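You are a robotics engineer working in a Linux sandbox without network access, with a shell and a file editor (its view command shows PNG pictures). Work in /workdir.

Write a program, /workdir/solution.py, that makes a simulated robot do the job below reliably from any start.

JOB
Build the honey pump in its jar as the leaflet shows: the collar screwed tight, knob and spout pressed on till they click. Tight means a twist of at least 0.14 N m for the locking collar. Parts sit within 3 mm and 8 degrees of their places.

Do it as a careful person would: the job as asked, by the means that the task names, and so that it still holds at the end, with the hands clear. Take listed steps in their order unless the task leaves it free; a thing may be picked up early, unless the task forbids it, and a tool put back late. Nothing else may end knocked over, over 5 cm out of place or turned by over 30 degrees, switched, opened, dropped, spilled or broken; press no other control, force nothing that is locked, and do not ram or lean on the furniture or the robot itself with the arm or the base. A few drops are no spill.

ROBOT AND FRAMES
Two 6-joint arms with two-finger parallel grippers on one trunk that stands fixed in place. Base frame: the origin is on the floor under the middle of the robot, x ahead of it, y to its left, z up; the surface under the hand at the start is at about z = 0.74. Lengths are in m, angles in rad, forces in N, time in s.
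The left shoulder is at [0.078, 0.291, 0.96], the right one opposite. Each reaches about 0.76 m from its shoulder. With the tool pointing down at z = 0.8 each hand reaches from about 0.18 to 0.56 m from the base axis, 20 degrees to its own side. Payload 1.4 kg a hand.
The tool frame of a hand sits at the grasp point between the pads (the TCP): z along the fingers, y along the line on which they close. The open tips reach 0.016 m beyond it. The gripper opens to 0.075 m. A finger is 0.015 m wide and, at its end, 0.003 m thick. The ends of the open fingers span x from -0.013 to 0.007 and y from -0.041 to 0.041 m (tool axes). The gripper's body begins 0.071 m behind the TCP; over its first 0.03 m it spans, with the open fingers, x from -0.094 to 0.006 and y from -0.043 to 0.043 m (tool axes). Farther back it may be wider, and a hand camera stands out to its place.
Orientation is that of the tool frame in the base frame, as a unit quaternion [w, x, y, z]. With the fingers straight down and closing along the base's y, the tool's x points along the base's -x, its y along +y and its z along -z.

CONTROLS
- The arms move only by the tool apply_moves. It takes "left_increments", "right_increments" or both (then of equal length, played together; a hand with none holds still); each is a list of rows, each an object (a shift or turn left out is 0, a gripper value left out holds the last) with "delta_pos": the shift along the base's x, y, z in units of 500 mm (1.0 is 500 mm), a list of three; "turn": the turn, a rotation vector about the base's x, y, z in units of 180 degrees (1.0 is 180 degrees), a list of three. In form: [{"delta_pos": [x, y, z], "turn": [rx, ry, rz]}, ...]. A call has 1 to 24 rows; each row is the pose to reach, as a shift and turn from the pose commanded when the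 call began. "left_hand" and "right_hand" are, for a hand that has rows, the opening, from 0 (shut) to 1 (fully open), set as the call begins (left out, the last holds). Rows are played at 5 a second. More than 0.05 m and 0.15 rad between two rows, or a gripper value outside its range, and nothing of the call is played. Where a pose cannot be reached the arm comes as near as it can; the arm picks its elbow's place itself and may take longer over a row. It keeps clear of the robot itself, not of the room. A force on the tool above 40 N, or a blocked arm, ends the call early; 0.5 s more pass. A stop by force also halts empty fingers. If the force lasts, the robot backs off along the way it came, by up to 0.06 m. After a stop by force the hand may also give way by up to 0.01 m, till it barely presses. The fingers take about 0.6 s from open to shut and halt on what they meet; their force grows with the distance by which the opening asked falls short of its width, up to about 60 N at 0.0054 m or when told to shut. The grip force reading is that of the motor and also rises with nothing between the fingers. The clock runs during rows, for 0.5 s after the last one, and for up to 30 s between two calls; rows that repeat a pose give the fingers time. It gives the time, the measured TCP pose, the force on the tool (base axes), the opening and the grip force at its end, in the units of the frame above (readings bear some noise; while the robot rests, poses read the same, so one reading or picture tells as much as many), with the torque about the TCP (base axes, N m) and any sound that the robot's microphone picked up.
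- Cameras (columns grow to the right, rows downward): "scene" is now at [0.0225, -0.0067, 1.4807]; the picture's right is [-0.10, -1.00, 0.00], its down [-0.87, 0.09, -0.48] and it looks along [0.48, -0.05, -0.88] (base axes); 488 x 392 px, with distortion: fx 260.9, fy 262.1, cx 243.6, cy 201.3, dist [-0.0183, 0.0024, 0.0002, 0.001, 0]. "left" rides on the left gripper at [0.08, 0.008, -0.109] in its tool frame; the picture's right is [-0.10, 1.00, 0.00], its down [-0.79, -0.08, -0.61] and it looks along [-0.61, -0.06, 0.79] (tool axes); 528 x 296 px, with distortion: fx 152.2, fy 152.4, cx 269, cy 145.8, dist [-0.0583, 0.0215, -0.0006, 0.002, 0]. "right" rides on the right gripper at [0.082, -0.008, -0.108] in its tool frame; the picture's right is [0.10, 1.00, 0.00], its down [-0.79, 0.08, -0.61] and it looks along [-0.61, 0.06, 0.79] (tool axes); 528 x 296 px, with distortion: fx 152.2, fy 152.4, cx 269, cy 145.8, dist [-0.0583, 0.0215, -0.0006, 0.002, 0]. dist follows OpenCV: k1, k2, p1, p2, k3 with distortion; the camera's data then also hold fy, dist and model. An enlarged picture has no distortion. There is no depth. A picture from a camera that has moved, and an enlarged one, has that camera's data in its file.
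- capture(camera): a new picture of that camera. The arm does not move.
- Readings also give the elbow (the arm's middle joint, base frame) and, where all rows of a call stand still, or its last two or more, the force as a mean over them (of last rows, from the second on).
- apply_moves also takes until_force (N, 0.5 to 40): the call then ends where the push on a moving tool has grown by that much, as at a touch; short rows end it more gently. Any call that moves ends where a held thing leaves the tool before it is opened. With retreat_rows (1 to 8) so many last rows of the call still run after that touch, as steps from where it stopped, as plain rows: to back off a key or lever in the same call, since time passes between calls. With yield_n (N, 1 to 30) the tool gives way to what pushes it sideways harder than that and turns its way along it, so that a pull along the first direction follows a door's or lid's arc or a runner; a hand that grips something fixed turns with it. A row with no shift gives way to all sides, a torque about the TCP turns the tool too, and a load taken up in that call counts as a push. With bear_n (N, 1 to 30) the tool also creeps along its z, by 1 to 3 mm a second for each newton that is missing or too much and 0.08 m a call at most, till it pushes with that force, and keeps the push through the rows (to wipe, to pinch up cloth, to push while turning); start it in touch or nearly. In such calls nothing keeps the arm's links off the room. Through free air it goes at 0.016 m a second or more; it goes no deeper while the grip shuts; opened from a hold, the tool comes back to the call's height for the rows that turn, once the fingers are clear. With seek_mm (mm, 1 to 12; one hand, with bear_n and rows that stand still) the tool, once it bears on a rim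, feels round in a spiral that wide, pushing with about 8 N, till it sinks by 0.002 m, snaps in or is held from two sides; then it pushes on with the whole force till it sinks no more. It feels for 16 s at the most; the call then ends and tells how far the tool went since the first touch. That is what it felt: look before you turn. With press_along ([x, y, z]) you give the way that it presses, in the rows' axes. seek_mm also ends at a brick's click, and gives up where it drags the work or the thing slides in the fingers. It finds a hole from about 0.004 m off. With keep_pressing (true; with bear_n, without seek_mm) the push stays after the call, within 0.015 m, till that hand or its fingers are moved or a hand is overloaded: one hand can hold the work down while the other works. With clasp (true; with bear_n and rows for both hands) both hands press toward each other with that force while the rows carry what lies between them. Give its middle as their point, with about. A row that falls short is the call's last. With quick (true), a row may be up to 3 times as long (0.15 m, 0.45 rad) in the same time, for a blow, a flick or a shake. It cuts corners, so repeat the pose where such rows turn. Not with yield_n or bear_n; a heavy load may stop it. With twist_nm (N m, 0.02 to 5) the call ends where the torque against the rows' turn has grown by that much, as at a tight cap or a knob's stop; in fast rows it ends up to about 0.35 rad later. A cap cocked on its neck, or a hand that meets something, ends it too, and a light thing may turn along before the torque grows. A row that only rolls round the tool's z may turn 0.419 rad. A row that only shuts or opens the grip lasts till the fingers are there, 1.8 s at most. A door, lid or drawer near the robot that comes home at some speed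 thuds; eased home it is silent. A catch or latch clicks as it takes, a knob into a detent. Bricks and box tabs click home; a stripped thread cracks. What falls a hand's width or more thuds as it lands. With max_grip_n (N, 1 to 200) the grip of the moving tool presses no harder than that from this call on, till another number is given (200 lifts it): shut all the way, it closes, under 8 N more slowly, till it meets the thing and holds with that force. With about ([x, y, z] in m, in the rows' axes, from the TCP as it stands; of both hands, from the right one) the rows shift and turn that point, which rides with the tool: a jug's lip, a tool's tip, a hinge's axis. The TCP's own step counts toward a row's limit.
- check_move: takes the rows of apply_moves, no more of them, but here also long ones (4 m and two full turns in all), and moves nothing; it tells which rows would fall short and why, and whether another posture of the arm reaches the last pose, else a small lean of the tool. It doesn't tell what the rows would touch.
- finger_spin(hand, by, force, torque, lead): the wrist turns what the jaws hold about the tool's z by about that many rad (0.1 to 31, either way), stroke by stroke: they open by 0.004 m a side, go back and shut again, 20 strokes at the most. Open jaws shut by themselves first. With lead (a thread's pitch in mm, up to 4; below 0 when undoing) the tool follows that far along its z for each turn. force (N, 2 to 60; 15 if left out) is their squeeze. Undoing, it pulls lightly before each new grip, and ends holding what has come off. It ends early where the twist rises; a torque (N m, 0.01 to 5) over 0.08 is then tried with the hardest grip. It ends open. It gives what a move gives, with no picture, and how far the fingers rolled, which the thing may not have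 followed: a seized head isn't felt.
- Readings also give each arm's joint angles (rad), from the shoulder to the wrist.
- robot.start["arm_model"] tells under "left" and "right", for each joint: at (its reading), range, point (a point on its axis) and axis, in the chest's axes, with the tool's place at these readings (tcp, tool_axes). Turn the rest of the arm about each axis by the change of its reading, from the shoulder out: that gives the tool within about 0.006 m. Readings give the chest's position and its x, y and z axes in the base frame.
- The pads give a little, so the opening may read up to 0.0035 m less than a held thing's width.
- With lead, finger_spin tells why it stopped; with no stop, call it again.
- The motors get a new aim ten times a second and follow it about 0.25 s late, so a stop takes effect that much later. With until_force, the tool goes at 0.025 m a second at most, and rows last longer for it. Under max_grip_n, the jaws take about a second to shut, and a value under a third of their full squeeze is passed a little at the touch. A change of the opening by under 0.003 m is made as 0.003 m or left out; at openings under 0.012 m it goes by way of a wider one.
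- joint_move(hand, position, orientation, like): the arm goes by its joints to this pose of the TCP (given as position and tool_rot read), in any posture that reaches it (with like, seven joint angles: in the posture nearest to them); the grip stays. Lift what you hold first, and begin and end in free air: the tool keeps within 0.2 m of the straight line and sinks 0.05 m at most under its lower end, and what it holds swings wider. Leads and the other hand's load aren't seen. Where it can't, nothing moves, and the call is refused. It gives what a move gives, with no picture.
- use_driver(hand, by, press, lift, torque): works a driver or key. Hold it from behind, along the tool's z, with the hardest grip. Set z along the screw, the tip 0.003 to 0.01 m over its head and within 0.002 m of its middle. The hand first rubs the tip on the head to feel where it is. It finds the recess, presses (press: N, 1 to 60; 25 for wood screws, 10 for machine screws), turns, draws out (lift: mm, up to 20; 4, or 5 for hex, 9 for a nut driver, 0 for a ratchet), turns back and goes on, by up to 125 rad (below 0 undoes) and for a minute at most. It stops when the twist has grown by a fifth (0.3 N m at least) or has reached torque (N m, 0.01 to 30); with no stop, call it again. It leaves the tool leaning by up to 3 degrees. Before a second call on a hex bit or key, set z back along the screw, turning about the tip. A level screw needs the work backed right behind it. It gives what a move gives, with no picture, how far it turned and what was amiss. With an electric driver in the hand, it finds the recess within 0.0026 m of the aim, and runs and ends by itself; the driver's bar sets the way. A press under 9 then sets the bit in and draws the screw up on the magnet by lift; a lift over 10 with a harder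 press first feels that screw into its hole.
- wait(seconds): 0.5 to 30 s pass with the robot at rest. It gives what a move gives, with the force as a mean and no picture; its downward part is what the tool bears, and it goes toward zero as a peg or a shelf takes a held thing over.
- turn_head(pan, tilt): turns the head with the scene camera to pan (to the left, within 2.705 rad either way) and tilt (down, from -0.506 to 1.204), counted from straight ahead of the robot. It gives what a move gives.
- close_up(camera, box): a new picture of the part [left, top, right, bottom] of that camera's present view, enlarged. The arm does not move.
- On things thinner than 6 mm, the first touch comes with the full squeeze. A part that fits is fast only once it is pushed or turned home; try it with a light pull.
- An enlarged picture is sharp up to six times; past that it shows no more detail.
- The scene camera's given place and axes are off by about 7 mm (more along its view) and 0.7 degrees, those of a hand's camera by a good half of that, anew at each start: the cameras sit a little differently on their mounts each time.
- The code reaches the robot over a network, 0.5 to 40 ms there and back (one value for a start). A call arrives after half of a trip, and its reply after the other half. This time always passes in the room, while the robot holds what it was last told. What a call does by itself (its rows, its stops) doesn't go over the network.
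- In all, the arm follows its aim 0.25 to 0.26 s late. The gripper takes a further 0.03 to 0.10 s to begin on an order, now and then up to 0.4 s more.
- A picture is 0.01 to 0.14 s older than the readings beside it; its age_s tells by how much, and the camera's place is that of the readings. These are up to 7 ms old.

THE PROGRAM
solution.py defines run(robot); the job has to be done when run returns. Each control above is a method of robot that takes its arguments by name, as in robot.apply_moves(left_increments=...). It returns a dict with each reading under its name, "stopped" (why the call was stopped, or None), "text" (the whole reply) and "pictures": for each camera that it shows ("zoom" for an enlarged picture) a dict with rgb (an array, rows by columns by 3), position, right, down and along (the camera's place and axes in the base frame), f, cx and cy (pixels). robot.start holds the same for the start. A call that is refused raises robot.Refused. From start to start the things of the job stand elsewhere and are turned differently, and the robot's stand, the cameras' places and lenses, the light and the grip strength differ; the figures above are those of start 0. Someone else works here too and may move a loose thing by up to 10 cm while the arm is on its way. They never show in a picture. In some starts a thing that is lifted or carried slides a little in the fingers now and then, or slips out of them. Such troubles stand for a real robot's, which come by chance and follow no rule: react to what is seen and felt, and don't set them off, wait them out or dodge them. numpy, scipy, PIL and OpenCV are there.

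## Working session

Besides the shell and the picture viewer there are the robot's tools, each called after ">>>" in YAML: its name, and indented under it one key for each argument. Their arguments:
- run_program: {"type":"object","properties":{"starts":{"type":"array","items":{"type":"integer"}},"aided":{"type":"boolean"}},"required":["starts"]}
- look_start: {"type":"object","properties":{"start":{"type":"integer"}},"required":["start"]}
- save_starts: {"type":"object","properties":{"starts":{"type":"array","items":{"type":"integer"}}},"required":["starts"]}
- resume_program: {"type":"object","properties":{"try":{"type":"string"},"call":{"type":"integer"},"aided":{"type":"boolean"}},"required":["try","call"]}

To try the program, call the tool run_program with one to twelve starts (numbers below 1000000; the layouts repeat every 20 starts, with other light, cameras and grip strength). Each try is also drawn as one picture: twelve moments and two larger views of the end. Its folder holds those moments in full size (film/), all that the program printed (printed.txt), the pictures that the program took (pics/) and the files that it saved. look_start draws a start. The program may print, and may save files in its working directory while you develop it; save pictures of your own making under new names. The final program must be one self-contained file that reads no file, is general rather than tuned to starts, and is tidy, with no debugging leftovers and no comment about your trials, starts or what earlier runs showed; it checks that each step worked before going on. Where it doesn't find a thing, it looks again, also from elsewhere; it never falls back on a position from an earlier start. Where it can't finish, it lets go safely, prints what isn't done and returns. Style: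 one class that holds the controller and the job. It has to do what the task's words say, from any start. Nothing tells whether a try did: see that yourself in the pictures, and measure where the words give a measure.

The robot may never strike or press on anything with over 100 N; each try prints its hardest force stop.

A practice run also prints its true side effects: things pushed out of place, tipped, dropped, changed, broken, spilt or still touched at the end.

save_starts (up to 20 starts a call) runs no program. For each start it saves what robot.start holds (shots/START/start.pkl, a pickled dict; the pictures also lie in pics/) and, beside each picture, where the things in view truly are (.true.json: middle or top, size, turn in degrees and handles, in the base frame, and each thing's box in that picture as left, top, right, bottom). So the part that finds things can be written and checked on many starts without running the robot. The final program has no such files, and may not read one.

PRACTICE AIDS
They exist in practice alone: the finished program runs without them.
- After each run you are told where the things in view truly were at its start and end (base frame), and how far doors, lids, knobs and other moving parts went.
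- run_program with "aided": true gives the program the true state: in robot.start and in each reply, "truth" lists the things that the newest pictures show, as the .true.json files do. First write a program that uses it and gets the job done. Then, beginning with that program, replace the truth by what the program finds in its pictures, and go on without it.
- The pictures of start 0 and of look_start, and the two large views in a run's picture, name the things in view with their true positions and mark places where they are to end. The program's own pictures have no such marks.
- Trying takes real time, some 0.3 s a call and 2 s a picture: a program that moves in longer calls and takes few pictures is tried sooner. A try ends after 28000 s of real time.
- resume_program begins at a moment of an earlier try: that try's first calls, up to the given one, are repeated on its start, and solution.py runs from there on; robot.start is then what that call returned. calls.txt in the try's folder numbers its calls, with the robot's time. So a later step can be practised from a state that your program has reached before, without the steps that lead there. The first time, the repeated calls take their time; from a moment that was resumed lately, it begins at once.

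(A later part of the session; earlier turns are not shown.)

```bash
cd /workdir; ls; wc -l src/*.py
```

```text
__pycache__
build.py
dev
kin0.py
lg
mont.py
old
pics
runs
shots
solution.py
src
start0
sv.py
tab.py
   103 src/a_head.py
    92 src/b_shapes.py
    77 src/c_parts.py
   303 src/d_vision.py
   215 src/d_wfind.py
   186 src/e_arm.py
    79 src/f_grips.py
   215 src/g_control.py
    98 src/h_look.py
   101 src/i_survey.py
   155 src/j_plan.py
   168 src/k_handle.py
   197 src/l_job.py
  1989 total
```

```bash
cd /workdir; cat src/a_head.py src/b_shapes.py src/c_parts.py
```

```text
"""Builds the honey pump in its jar, step by step as the leaflet shows.

All places are held in the kit's frame: its origin is on the board under the middle of the jar,
x points away from the robot and z up. Cameras and parts are placed in it by fitting the outlines
of their models to the edges in the pictures.
"""
import contextlib
import itertools
import re
from types import SimpleNamespace as Record

import cv2
import numpy as np
from scipy.sparse.csgraph import dijkstra
from scipy.spatial import ConvexHull
from scipy.spatial.transform import Rotation

MM = 0.001
DEG = np.pi / 180
X, Y, Z = np.eye(3)
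REACH = np.repeat([1, 0.04], 3)


# ---------------------------------------------------------------- rigid motions
# These take single vectors and poses (4 x 4) as well as stacks of them.

def rot(vectors):
    vectors = np.array(vectors, float)
    return Rotation.from_rotvec(vectors.reshape(-1, 3)).as_matrix().reshape(vectors.shape + (3,))


def rotvec(matrices):
    return Rotation.from_matrix(matrices.reshape(-1, 3, 3)).as_rotvec().reshape(matrices.shape[:-1])


def pose(position=(0, 0, 0), rotation=np.eye(3)):
    frame = np.zeros(np.broadcast_shapes(np.shape(position)[:-1], rotation.shape[:-2]) + (4, 4))
    frame[..., :3, :3], frame[..., :3, 3], frame[..., 3, 3] = rotation, position, 1
    return frame


def spin(axis, angles):
    return pose(rotation=rot(np.multiply.outer(angles, axis)))


def inverse(frame):
    back = frame[..., :3, :3].swapaxes(-1, -2)
    return pose(-(back @ frame[..., :3, 3:])[..., 0], back)


def carry(frame, points):
    points = np.asarray(points, float)
    shift = frame[..., :3, 3] if points.ndim == 1 else frame[..., None, :3, 3]
    return points @ frame[..., :3, :3].swapaxes(-1, -2) + shift


def twist(first, second):
    """The shift and turn from one pose to another, in the axes of the first."""
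    step = inverse(first) @ second
    return np.concatenate([step[..., :3, 3], rotvec(step[..., :3, :3])], -1)


def twisted(frame, step):
    return frame @ pose(step[..., :3], rot(step[..., 3:]))


def between(first, second, share):
    return twisted(first, share * twist(first, second))


def length(vectors):
    return np.linalg.norm(vectors, axis=-1)


def unit(vectors):
    return np.asarray(vectors, float) / (length(vectors)[..., None] + 1e-12)


def angle_between(first, second):
    return np.arccos(np.clip((unit(first) * unit(second)).sum(-1), -1, 1))


def swing(first, second):
    """The shortest rotation that takes one direction to another."""
    axis = np.cross(first, np.add(second, (1e-8, 0.7e-8, 0.4e-8)))
    return rot(unit(1e6 * axis) * angle_between(first, second)[..., None])


def grid(*ranges):
    return np.array(list(itertools.product(*ranges)), float)


def twist_grid(*ranges):
    """All shifts (mm) and turns (degrees) from six ranges."""
    return grid(*ranges) * np.repeat([MM, DEG], 3)


def steps(low, high, step):
    return np.arange(low, high + step / 2, step)


def thinned(count, most):
    return np.unique(np.linspace(0, count - 1, min(count, most)).astype(int))


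# ---------------------------------------------------------------- shapes
# A shape has edges, for finding it in pictures, and convex solids, for what it hides
# and touches. An edge sample is a point, a tangent and the radius that rounds it.
# The makers below take millimetres.

def edge(points, radius=0.0, step=2.0):
    points = np.asarray(points, float)
    run = np.r_[0, np.cumsum(length(np.diff(points, axis=0)))]
    marks = np.linspace(0, run[-1], 2 * max(2, round(run[-1] / step)) + 1)
    places = np.transpose([np.interp(marks, run, column) for column in points.T])
    middles = places[1::2] * MM
    return np.c_[middles, unit(np.diff(places[::2], axis=0)), np.full(len(middles), radius * MM)]


def hoop(radius, height, centre=(0, 0), count=72):
    turn = np.linspace(0, 2 * np.pi, count + 1)
    return np.c_[centre[0] + radius * np.cos(turn), centre[1] + radius * np.sin(turn),
                 np.full(count + 1, height)]


def circle(radius, height, centre=(0, 0), rounding=0.0):
    return edge(hoop(radius, height, centre), rounding, min(radius / 4, 2.0))


def oblong(half_x, half_y, radius, height):
    signs = (1, 1), (-1, 1), (-1, -1), (1, -1)
    arcs = [hoop(radius, height, np.multiply(sign, (half_x - radius, half_y - radius)), 16)[4 * k:4 * k + 5]
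            for k, sign in enumerate(signs)]
    return np.vstack(arcs + [arcs[0][:1]])


def faces(points):
    planes = ConvexHull(np.asarray(points, float) * MM).equations
    return planes[np.unique(planes.round(5) + 0.0, axis=0, return_index=True)[1]]


def solid(points, *holes):
    corners = np.asarray(points, float) * MM
    middle = (corners.min(0) + corners.max(0)) / 2
    return Record(planes=faces(points), holes=[faces(hole) for hole in holes], middle=middle,
                  reach=length(corners - middle).max(), corners=corners)


def drum(profile, centre=(0, 0)):
    return np.vstack([hoop(radius, height, centre, 16)[1:] for radius, height in profile])


def shape(*pieces, opaque=True):
    edges = [piece for piece in pieces if isinstance(piece, np.ndarray)]
    solids = [piece for piece in pieces if hasattr(piece, "planes")]
    for piece in pieces:
        if hasattr(piece, "solids"):
            edges.append(piece.edges)
            solids += piece.solids
    corners = np.vstack([piece.corners for piece in solids])
    middle = (corners.min(0) + corners.max(0)) / 2
    return Record(edges=np.vstack(edges + [np.zeros((0, 7))]), solids=solids, opaque=opaque, corners=corners,
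                  middle=middle, reach=length(corners - middle).max())


def cylinder(radius, low, high, centre=(0, 0), bore=0.0, rims=(0, 1)):
    """An upright cylinder or tube; rims tells which of its two ends show as circles."""
    mouths = [circle(bore, (low, high)[end], centre) for end in rims if bore]
    holes = [drum([(bore, low - 1), (bore, high + 1)], centre)] if bore else []
    return shape(edge([(*centre, low), (*centre, high)], radius), *mouths,
                 *[circle(radius, (low, high)[end], centre) for end in rims],
                 solid(drum([(radius, low), (radius, high)], centre), *holes))


def box(xs, ys, zs, step=3.0, holes=(), foot=True):
    corners = grid(xs, ys, zs)
    pairs = [(a, b) for a, b in itertools.combinations(corners, 2)
             if np.sum(a != b) == 1 and (foot or max(a[2], b[2]) > zs[0])]
    return shape(*[edge(pair, 0, step) for pair in pairs], solid(corners, *holes))


def pipe(path, radius):
    path = np.asarray(path, float)
    rods = [a + drum([(radius, 0), (radius, length(b - a))]) @ swing(Z, b - a).T for a, b in zip(path, path[1:])]
    return shape(edge(path, radius), *map(solid, rods))


def sphere(radius):
    profile = [(radius * np.cos(turn), radius * np.sin(turn)) for turn in np.linspace(-1.4, 1.4, 6)]
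    return shape(*[edge(np.roll(hoop(0.01, 0), k, 1), radius, 0.005) for k in range(3)], solid(drum(profile)))


def beads(points, radius):
    """Small balls (middle and radius) that stand for a moving thing when its way is checked."""
    return np.c_[points, np.full(len(points), radius)] * MM


# ---------------------------------------------------------------- the kit

BARREL, OUTLET = (0, 20), (0, -26)
BOARD_X, BOARD_Y, BOARD_THICK, TABLE_HEIGHT = (-170, 110), (-270, 270), 14, 0.74
TEES = (-125, 115), (-125, 205)
JAR_FLOOR, JAR_TOP, LID_THICK = 4, 90, 3.6
COLLAR_WIDTH, COLLAR_HOME = 42.3 * MM, 94 * MM

BOARD = box(BOARD_X, BOARD_Y, (-BOARD_THICK, 0), 6, foot=False)
STANDS = shape(
    cylinder(16.7, 0, 13.8, (-50, 205), 12.4), cylinder(6.7, 0, 13.7, (-50, 125)),
    cylinder(13.8, 0, 16.4, (-80, -216), 8.9), box((-134.5, -123), (-223.8, -208.2), (0, 46.8), foot=False),
    *[cylinder(7.3, 0, 7, tee, rims=(0,)) for tee in TEES],
    *[box(xs, ys, (0, 16.3), foot=False) for xs in ((-56, -24), (24, 56)) for ys in ((-82, -76), (76, 82))],
    *[solid(grid(xs, ys, (0, 16))) for xs in ((-56, -49), (49, 56)) for ys in ((-76, -51), (51, 76))])
JAR = shape(
    edge(oblong(46, 72.7, 5, JAR_TOP + 0.2), 0, 3), edge(oblong(48, 75, 6, JAR_TOP - 0.3), 0, 3),
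    edge([(-48, y, z) for y, z in ((50, 35.2), (50, 68.4), (-50, 68.4), (-50, 35.2), (50, 35.2))], 0, 3),
    *[edge([(x, y, 18), (x, y, 88)], 6, 3) for x, y in grid((-42, 42), (-69, 69))],
    solid(np.vstack([oblong(48, 75, 6, z) for z in (0, JAR_TOP)]), np.vstack([oblong(46, 73, 4, z) for z in (4, 99)])))
TABLE = shape(solid(grid((-235, 450), (-900, 330), (-60, -BOARD_THICK))))
LANDMARKS = "board", "stands", "jar"
# Room that the hands leave alone, for what stands beside and behind the board.
KEEP_OUT = shape(solid(np.vstack([oblong(100, 90, 60, -14), oblong(85, 75, 60, 70), oblong(50, 40, 39, 130)])
                       + (-15, -420, 0)),
                 solid(grid((-200, 150), (-900, -530), (-14, 50))),
                 solid([(x, y, z) for x, z in ((185, -14), (400, -14), (270, 265), (320, 265)) for y in (-170, 215)]))


def body_shape():
    return shape(box((-19, 19), (-41, 41), (0, 7.6)), cylinder(15.8, 7.6, 82, BARREL, 11.9, ()),
                 cylinder(19.2, 82, 85.6, BARREL, 11.9), cylinder(15.8, 85.6, 112, BARREL, 11.9, (1,)),
                 circle(15.8, 7.6, BARREL), cylinder(12.25, 7.6, 103.7, OUTLET, 9.1))


def lid_shape():
    holes = (16.9, BARREL), (13.35, OUTLET)
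    return shape(box((-48, 48), (-75, 75), (0, LID_THICK), 3, [drum([(r, -1), (r, 5)], at) for r, at in holes]),
                 *[circle(r, z, at) for r, at in holes for z in (0, LID_THICK)],
                 box((33.5, 43), (-24.4, 24.4), (LID_THICK, 28)))


def spring_shape():
    turns = np.linspace(0, 9.5, 300)
    wire = np.c_[10.05 * np.cos(2 * np.pi * turns), 10.05 * np.sin(2 * np.pi * turns),
                 np.interp(turns, (1.05, 8.45), (1.1, 54.1))]
    return shape(edge(wire, 0.9, 4), solid(drum([(11, 0), (11, 55)])), opaque=False)


def knob_shape():
    dome = [(11.2 + 7.7 * np.cos(turn), 15.2 + 7.7 * np.sin(turn)) for turn in np.linspace(0, 1.57, 4)]
    return shape(edge([(0, 0, 0), (0, 0, 15.2)], 18.9), circle(18.9, 0), circle(5, 0),
                 circle(11.2, 15.2, rounding=7.7), solid(drum([(18.9, 0)] + dome), drum([(5, -1), (5, 12)])))


def spout_shape():
    bend = [(-11.6 * (1 - np.cos(turn)), 0, 24.1 + 11.6 * np.sin(turn)) for turn in np.linspace(0, np.pi / 2, 4)]
    path = np.array([(0, 0, 13.4), *bend, (-65.8, 0, 35.7), (-78.5, 0, 18.3)])
    mouth = hoop(5.3, 0) @ swing(Z, path[-1] - path[-2]).T + path[-1]
    return shape(cylinder(8.35, -14.5, 0, rims=()), circle(7.1, -16), cylinder(12.5, 0, 13.4),
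                 pipe(path, 5.3), edge(mouth, 0, 1.5))


SHAPES = {
    "body": body_shape(),
    "ball": sphere(8),
    "spring": spring_shape(),
    "plunger": shape(cylinder(11.25, 0, 13), cylinder(4.85, 13, 83.4, rims=(1,)), circle(3.7, 85),
                     solid(drum([(4.85, 83.4), (3.7, 85)]))),
    "lid": lid_shape(),
    "collar": shape(cylinder(21.15, 0, 23, bore=16.5, rims=(0,)), cylinder(21.15, 23, 26, bore=5.6, rims=(1,))),
    "ring": cylinder(11.8, 0, 11, bore=5.5),
    "knob": knob_shape(),
    "spout": spout_shape(),
}
```

```bash
cd /workdir; cat src/e_arm.py src/f_grips.py
```

```text
# ---------------------------------------------------------------- the arms

SIDES = {"left": 1, "right": -1}
JOINT_AXES = np.array([Z, Y, Y, Y, Z, X])
JOINT_SEATS = pose(MM * np.array([(0, 0, 0), (20, 0, 0), (0, 0, 264), (245, 0, 60), (74, 0, 0), (0, 0, 0)]))
JOINT_SEATS[2] = JOINT_SEATS[2] @ spin(Y, -np.pi / 2)
TOOL_SEAT = pose((0.1663, 0, -0.044), rot(Y * np.pi / 2))
JOINT_LOW = np.array([-2.0, -1.5, 0.45, -1.51, -1.51, -2.04])
JOINT_HIGH = np.array([2.0, 2.0, 2.9, 1.51, 1.51, 2.04])
LINK_MASSES = (1, (0, 0, 0.13), 1.4), (2, (0.13, 0, 0.05), 1.0), (3, (0.06, 0, 0.02), 0.45), (5, (0.057, 0, 0), 1.0)
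STIFFNESS = np.array([80, 80, 80, 12, 12, 12])
FRICTION_LAG = np.array([4, 15, 11, 10, 8, 6]) * 1e-3
SAG = np.array([0, -2, -3, 1, 0, 0]) * 1e-3
BACKLASH = 0.002
WRIST_TORQUE, MOST_YIELD = 2.2, 0.215
FULL_OPENING = 0.075
TRUNK = shape(solid(grid((-60, 162), (-412, 412), (835, 895))), solid(drum([(30, 890), (30, 1500)], (-35, 0))))

# What the readings don't tell of an arm, in rows of six: the place of its foot, the seat of its tool,
# and for each joint its zero, its give under load, its backlash and what is left over.
FLAW_MEAN = np.array([[0] * 6] * 3 + [[0, 0, 0, 0.007, 0.007, 0], [BACKLASH] * 6, [0] * 6]).ravel()
FLAW_SPREAD = np.array([[0.02, 0.02, 0.008, 0.015, 0.015, 0.03], [0.001] * 3 + [0.007] * 3, [0.028] * 6,
                        [1e-4, 0.001, 0.001, 0.004, 0.006, 0.001], [0.0007] * 6,
                        [0.001, 0.001, 0.001, 0.002, 0.002, 0.002]]).ravel()


def links(angles):
    """The frames of the six joints and of the tool, from the arm's foot."""
    frames = [np.eye(4)]
    for k in range(6):
        frames.append(frames[-1] @ JOINT_SEATS[k] @ spin(JOINT_AXES[k], angles[..., k]))
    return np.stack(frames[1:] + [frames[-1] @ TOOL_SEAT], -3)


def tool_at(angles):
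    return links(angles)[..., 6, :, :]


def joint_angles(tools):
    """The joint angles that bring the tool to these poses; out of reach, the elbow is left straight."""
    wrist = carry(tools, (-0.044, 0, -0.1663))
    heading = np.arctan2(wrist[..., 1], wrist[..., 0])
    axes = rot(np.multiply.outer(-heading, Z)) @ tools[..., :3, :3]
    pitch = (np.arctan2(-axes[..., 2, 2], axes[..., 0, 2]) + np.pi / 2) % (2 * np.pi) - np.pi / 2
    yaw = np.arcsin(np.clip(axes[..., 1, 2], -1, 1))
    roll = np.arctan2(np.sin(pitch) * axes[..., 0, 1] + np.cos(pitch) * axes[..., 2, 1],
                      (axes[..., 1, 1] + 1e-12) / np.maximum(np.cos(yaw), 1e-6))
    out = length(wrist[..., :2]) - 0.02 - 0.074 * np.cos(pitch)
    up = wrist[..., 2] + 0.074 * np.sin(pitch)
    upper, fore = 0.264, np.hypot(0.245, 0.06)
    bend = np.arccos(np.clip((out ** 2 + up ** 2 - upper ** 2 - fore ** 2) / (2 * upper * fore), -1, 1))
    shoulder = np.arctan2(out, up) - np.arctan2(fore * np.sin(bend), upper + fore * np.cos(bend))
    elbow = bend + np.arctan2(0.06, 0.245)
    return np.stack([heading, shoulder, elbow, pitch - shoulder - elbow + np.pi / 2, yaw, roll], -1)


def leeway(angles):
    """How far the nearest joint is from the end of its range."""
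    return np.minimum(angles - JOINT_LOW, JOINT_HIGH - angles).min(-1)


def levers(frames, point):
    """How a point moves with each joint."""
    axes = np.einsum("kij,kj->ki", frames[:6, :3, :3], JOINT_AXES)
    return np.cross(axes, point - frames[:6, :3, 3])


def burden(arm):
    """The downward force on the tool: the weight of what it holds, less the push that it exerts."""
    return (arm.part.weight if arm.part else 0.0) - arm.push


def yielding(arm, angles):
    """How far the aim has to lie beyond these angles for the soft joints to hold them.

    A push that is too much for the wrist is leaned a little toward the way in which the hand points.
    """
    frames = links(angles)
    slopes = levers(frames, frames[6, :3, 3])
    load = slopes[:, 2] * burden(arm)
    lean = np.linalg.lstsq(slopes[3:5, :2], load[3:5].clip(-WRIST_TORQUE, WRIST_TORQUE) - load[3:5], rcond=0.1)[0]
    return SAG + (load + slopes[:, :2] @ lean * min(1, 7 / (length(lean) + 1e-9))) / STIFFNESS


def joint_errors(arm, angles, flaws):
    frames = links(angles)
    load = -burden(arm) * levers(frames, frames[6, :3, 3])[:, 2]
    for k, at, mass in LINK_MASSES:
        load -= 9.81 * mass * levers(frames, carry(frames[k], at))[:, 2] * (np.arange(6) <= k)
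    flank = np.clip(arm.flank + load / 0.04, -1, 1)
    return np.einsum("...kj,kj->...j", flaws[..., 2:, :], [np.ones(6), load, flank, np.ones(6)])


def true_links(arm, angles, flaws=None):
    """Where the links truly are, in the kit's frame, when the motors read these angles."""
    flaws = arm.flaws if flaws is None else flaws
    flaws = flaws.reshape(flaws.shape[:-1] + (6, 6))
    errors = joint_errors(arm, angles if angles.ndim == 1 else angles[len(angles) // 2], flaws)
    frames = twisted(arm.foot, flaws[..., :1, :]) @ links(angles + errors)
    frames[..., 6, :, :] = twisted(frames[..., 6, :, :], flaws[..., 1, :])
    return frames


def motor_angles(arm, tools):
    """The readings at which the tool truly has these poses; exact for one, near enough for a stack."""
    flaws = arm.flaws.reshape(6, 6)
    true = joint_angles(inverse(twisted(arm.foot, flaws[0])) @ tools @ inverse(twisted(np.eye(4), flaws[1])))
    angles = true - joint_errors(arm, arm.angles, flaws)
    for _ in range(2 * (tools.ndim == 2)):
        angles = true - joint_errors(arm, angles, flaws)
    return angles


def tool_doubt(arm):
    """The tool's pose as reckoned, its slopes against the arm's flaws, and its covariance."""
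    tools = true_links(arm, arm.angles, arm.flaws + 1e-5 * np.eye(37, 36, -1))[:, 6]
    slopes = twist(tools[0], tools[1:]).T / 1e-5
    return tools[0], slopes, slopes @ arm.doubt @ slopes.T


def learn_flaws(arm, seen, information):
    """A Kalman update of the arm's flaws from a fit that placed the tool."""
    reckoned, slopes, doubt = tool_doubt(arm)
    gain = arm.doubt @ slopes.T @ np.linalg.inv(doubt)
    arm.flaws = arm.flaws + gain @ twist(reckoned, seen)
    arm.doubt = arm.doubt - gain @ (doubt - np.linalg.inv(np.linalg.inv(doubt) + information)) @ gain.T


def note_travel(arm, angles):
    """Takes in a new reading: backlash changes sides, and what was only locally true fades."""
    travel, arm.angles = angles - arm.angles, angles
    arm.flank = np.clip(arm.flank - travel / BACKLASH, -1, 1)
    kept = np.r_[np.ones(30), np.exp(-np.abs(travel) / 0.2 - 0.02)]
    arm.flaws = arm.flaws * kept
    arm.doubt = arm.doubt * np.outer(kept, kept) + np.diag((1 - kept ** 2) * FLAW_SPREAD ** 2)


def row_aims(start, end, pace):
    """Joint aims from one to another, no farther apart than a row may be."""
    tools = tool_at(np.linspace(start, end, 9))
    hops = twist(tools[:-1], tools[1:])
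    count = 8 * max(length(hops[:, :3]).max() / 0.04, length(hops[:, 3:]).max() / 0.13, np.abs(end - start).max() / 1.2)
    return list(np.linspace(start, end, 2 + int(count / pace))[1:])


def tool_pose(position, heading, tilt, roll=0.0):
    """A tool that leans from straight down toward a heading."""
    return pose(position) @ spin(Z, heading) @ spin(Y, np.pi - np.asarray(tilt)) @ spin(Z, roll)


# A finger, level by level from its tip: z, x of the near and of the far edge, and thickness.
FINGER = np.array([(16, 5.4, -3, 3), (8, 6.2, -12.3, 3.9), (-14, 8.3, -26.7, 6.4), (-26, 9.4, -34.5, 10),
                   (-40, 10.8, -43.6, 14.4), (-56, 12.3, -56, 19), (-71, 12.3, -80, 20)])


def finger_shape(side):
    levels = [[(x, side * y, z) for y in (0, thick) for x in (near, far)] for z, near, far, thick in FINGER]
    inner_near, inner_far, outer_near, _ = np.swapaxes(levels, 0, 1)
    lines = inner_near[:6], inner_far[:5], outer_near[:6], [outer_near[0], inner_near[0], inner_far[0]]
    return shape(*[edge(line, 0, 1.5) for line in lines], *[solid(a + b) for a, b in zip(levels, levels[1:])])


def finger_beads(side):
    rows = []
    for z, count in (14.2, 2), (9, 3), (2, 4), (-6, 4), (-14, 4), (-24, 4), (-36, 4), (-50, 4), (-62, 5):
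        near, far, thick = (np.interp(-z, -FINGER[:, 0], column) for column in FINGER.T[1:])
        across = np.linspace(near - thick / 2, far + thick / 2, count)
        spare = max(-z / 12, 0)
        rows.append(beads(grid(across, [side * (thick / 2 + spare)], [z]), thick / 2 + spare))
    return np.vstack(rows)


FINGER_SHAPES = {side: finger_shape(side) for side in (-1, 1)}
FINGER_BEADS = {side: finger_beads(side) for side in (-1, 1)}
PALM = shape(solid(grid((-92, 12), (-46, 46), (-84, -58))), solid(grid((-100, -70), (-16, 16), (-116, -84))),
             solid(drum([(31, -84), (31, -175)], (-44, 0))), solid(grid((-20, 80), (-12, 12), (-128, -112))),
             solid(grid((73, 103), (-19, 19), (-131, -101))))
PALM_BEADS = np.vstack([beads(grid((-1, -22, -43, -64, -84), (-36, -12, 12, 36), [-71]), 13),
                        beads(grid([-44], [0], (-108, -140, -170)), 33), beads([(-86, 0, -100)], 20),
                        beads(grid((0, 22, 44, 66), [0], [-120]), 8), beads(grid([88], (-7, 7), [-116]), 14.5)])
LIMBS = {1: ([(0, 0, 70), (0, 0, 264)], 42), 2: ([(0, 0, 0), (50, 0, 58), (245, 0, 60)], 38),
         3: ([(74, 0, -30), (74, 0, 100)], 42)}
LIMB_SHAPES = {k: shape(*pipe(path, radius).solids) for k, (path, radius) in LIMBS.items()}
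LIMB_BEADS = {k: edge(path, radius, 45)[:, (0, 1, 2, 6)] for k, (path, radius) in LIMBS.items()}


# ---------------------------------------------------------------- the parts and the ways to hold them

SPARE = 14 * MM
RELEASE = 8 * MM
APPROACH = 45 * MM
HOVER = 24 * MM
LIFT = 45 * MM
DETOUR = 4.0
ATTEMPTS = 8
TIGHT = 0.25
SKEWS = pose(8 * MM * Z) @ pose(rotation=rot(np.vstack([0 * Z, hoop(16 * DEG, 0, count=8)[1:, (0, 2, 1)]])))
SKEWS = SKEWS @ inverse(SKEWS[0])
GAZES = unit([(0, 0, -1), (0.3, -1, -1), (0.3, 1, -1), (1, 0, -1)])


def hand_room(tools, openings, things):
    """The least gap between a hand and things; the palm has to keep farther off than the fingers."""
    gaps = [clearance(tools @ pose(np.multiply.outer(side * openings / 2, Y)), FINGER_BEADS[side], things)
            for side in (-1, 1)]
    palm = clearance(tools, PALM_BEADS, things, 36 * MM)
    return np.min(gaps + [np.maximum(palm - 6 * MM, palm / 3)], 0)


def limb_room(frames, things):
    return np.min([clearance(frames[:, k], balls, things) for k, balls in LIMB_BEADS.items()], 0)


def grips(points, axes, width, depths=(4, 8, 12), cost=0.0):
    """Tool poses in a part's frame that close along the axes on the points (mm), with widths and costs."""
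    seats = pose(np.array(points)[:, None] * MM, swing(Y, np.array(axes, float))).reshape(-1, 1, 1, 4, 4)
    tools = seats @ spin(Y, steps(0, 352, 7.5) * DEG)[:, None] @ pose(grid([2], [0], -np.array(depths)) * MM)
    costs = np.resize(cost + (np.array(depths) / 15) ** 2, tools.size // 16)
    return tools.reshape(-1, 4, 4), np.full(len(costs), width * MM), costs


def kit_part(name, ups, tries, *ways, tint="plain", force=60, weight=0.0, turns=True, flips=False):
    """A part of the pump. Ups are its directions that may point up as it lies; it may be alike when turned or flipped."""
    form = SHAPES[name.split()[-1]]
    symmetries = spin(Z, steps(0, 345, 15) * DEG if turns else [0.0])
    if flips:
        symmetries = np.vstack([symmetries, pose(2 * form.middle, rot(np.pi * X)) @ symmetries])
    tools, widths, costs = map(np.concatenate, zip(*ways))
    alone = [thing(name, form)]
    free = hand_room(tools, widths + 3 * MM, alone) > 1 * MM
    for back in 0, APPROACH / 3:
        free &= hand_room(tools @ pose(-back * Z), widths + SPARE, alone) > 2 * MM
    points = np.vstack([form.corners, form.edges[form.edges[:, 6] == 0, :3]])
    rests = np.unique([up for up in unit(ups) if up[2] > -0.9], axis=0)
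    return Record(name=name, shape=form, ups=unit(ups), rests=rests, tries=tries, tint=tint, force=force, weight=weight, round=turns,
                  symmetries=symmetries, grips=Record(tools=tools[free], widths=widths[free], costs=costs[free]),
                  beads=beads(points[thinned(len(points), 97)] / MM, 0), chain=(), views=[], tried=[],
                  offered=False, done=False,
                  guesses=[pose(np.r_[tee, 14] * MM) for tee in TEES if "ball" in name])


def kit_parts():
    """The parts in the leaflet's order."""
    around, upright = hoop(1, 0, count=24)[1:], hoop(1, 0, count=12)[1:, ::-1]
    return [
        kit_part("body", [Z, X, -X], 40000, grips([(*BARREL, 100)], around, 31.6, (2, 8)),
                 grips([(*OUTLET, 90)], around, 24.5, (2, 8), 0.4), grips([(*BARREL, 55)], [Y, -Y], 31.6, (2, 8)),
                 weight=3.8, turns=False),
        *[kit_part(name, [Z], 3000, grips([(0, 0, 0)], [Y], 16, (9, 11)), force=20)
          for name in ("first ball", "second ball")],
        kit_part("spring", [Z, -Z, X], 20000, grips(grid([0], [0], (7, 14, 27.5)), [Y], 22), force=15, flips=True),
        kit_part("plunger", [Z, Z, X - 0.09 * Z], 10000, grips(grid([0], [0], (58, 72)), [Y], 9.7)),
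        kit_part("lid", [Z], 15000, grips(grid([38.2], (-12, 0, 12), [19]), [X, -X], 9.5),
                 grips(grid([38.2], [0], (17, 23)), [Y, -Y], 48.8, (4, 8, 11, 13), 0.3), weight=1.0, turns=False),
        kit_part("collar", [Z, Z, -Z, X], 20000, grips(grid([0], [0], (14, 19)), [Y], 42.3)),
        kit_part("ring", [Z, -Z, X], 3000, grips([(0, 0, 5.5)], [Y], 23.6, (8, 11, 13.5)), tint="yellow", force=25,
                 flips=True),
        kit_part("knob", [Z, -Z, X], 4000, grips(grid([0], [0], (6, 9)), [Y], 38, (8, 11, 13)),
                 grips([(0, 0, 13)], [Y], 38, (8, 11, 13), 0.5), tint="red"),
        kit_part("spout", [(x, side, z) for x, z in ((0, -0.27), (0.15, 0.27)) for side in (-1, 1)], 60000,
                 grips([(0, 0, 8)], around, 25, (6, 11)),
                 grips([(-1, 0, 25)], [Y, -Y], 10.6, (6, 11)),
                 grips(grid((-28, -50), [0], [35.7]), upright, 10.6, (8, 12), 1.0), turns=False)]
```

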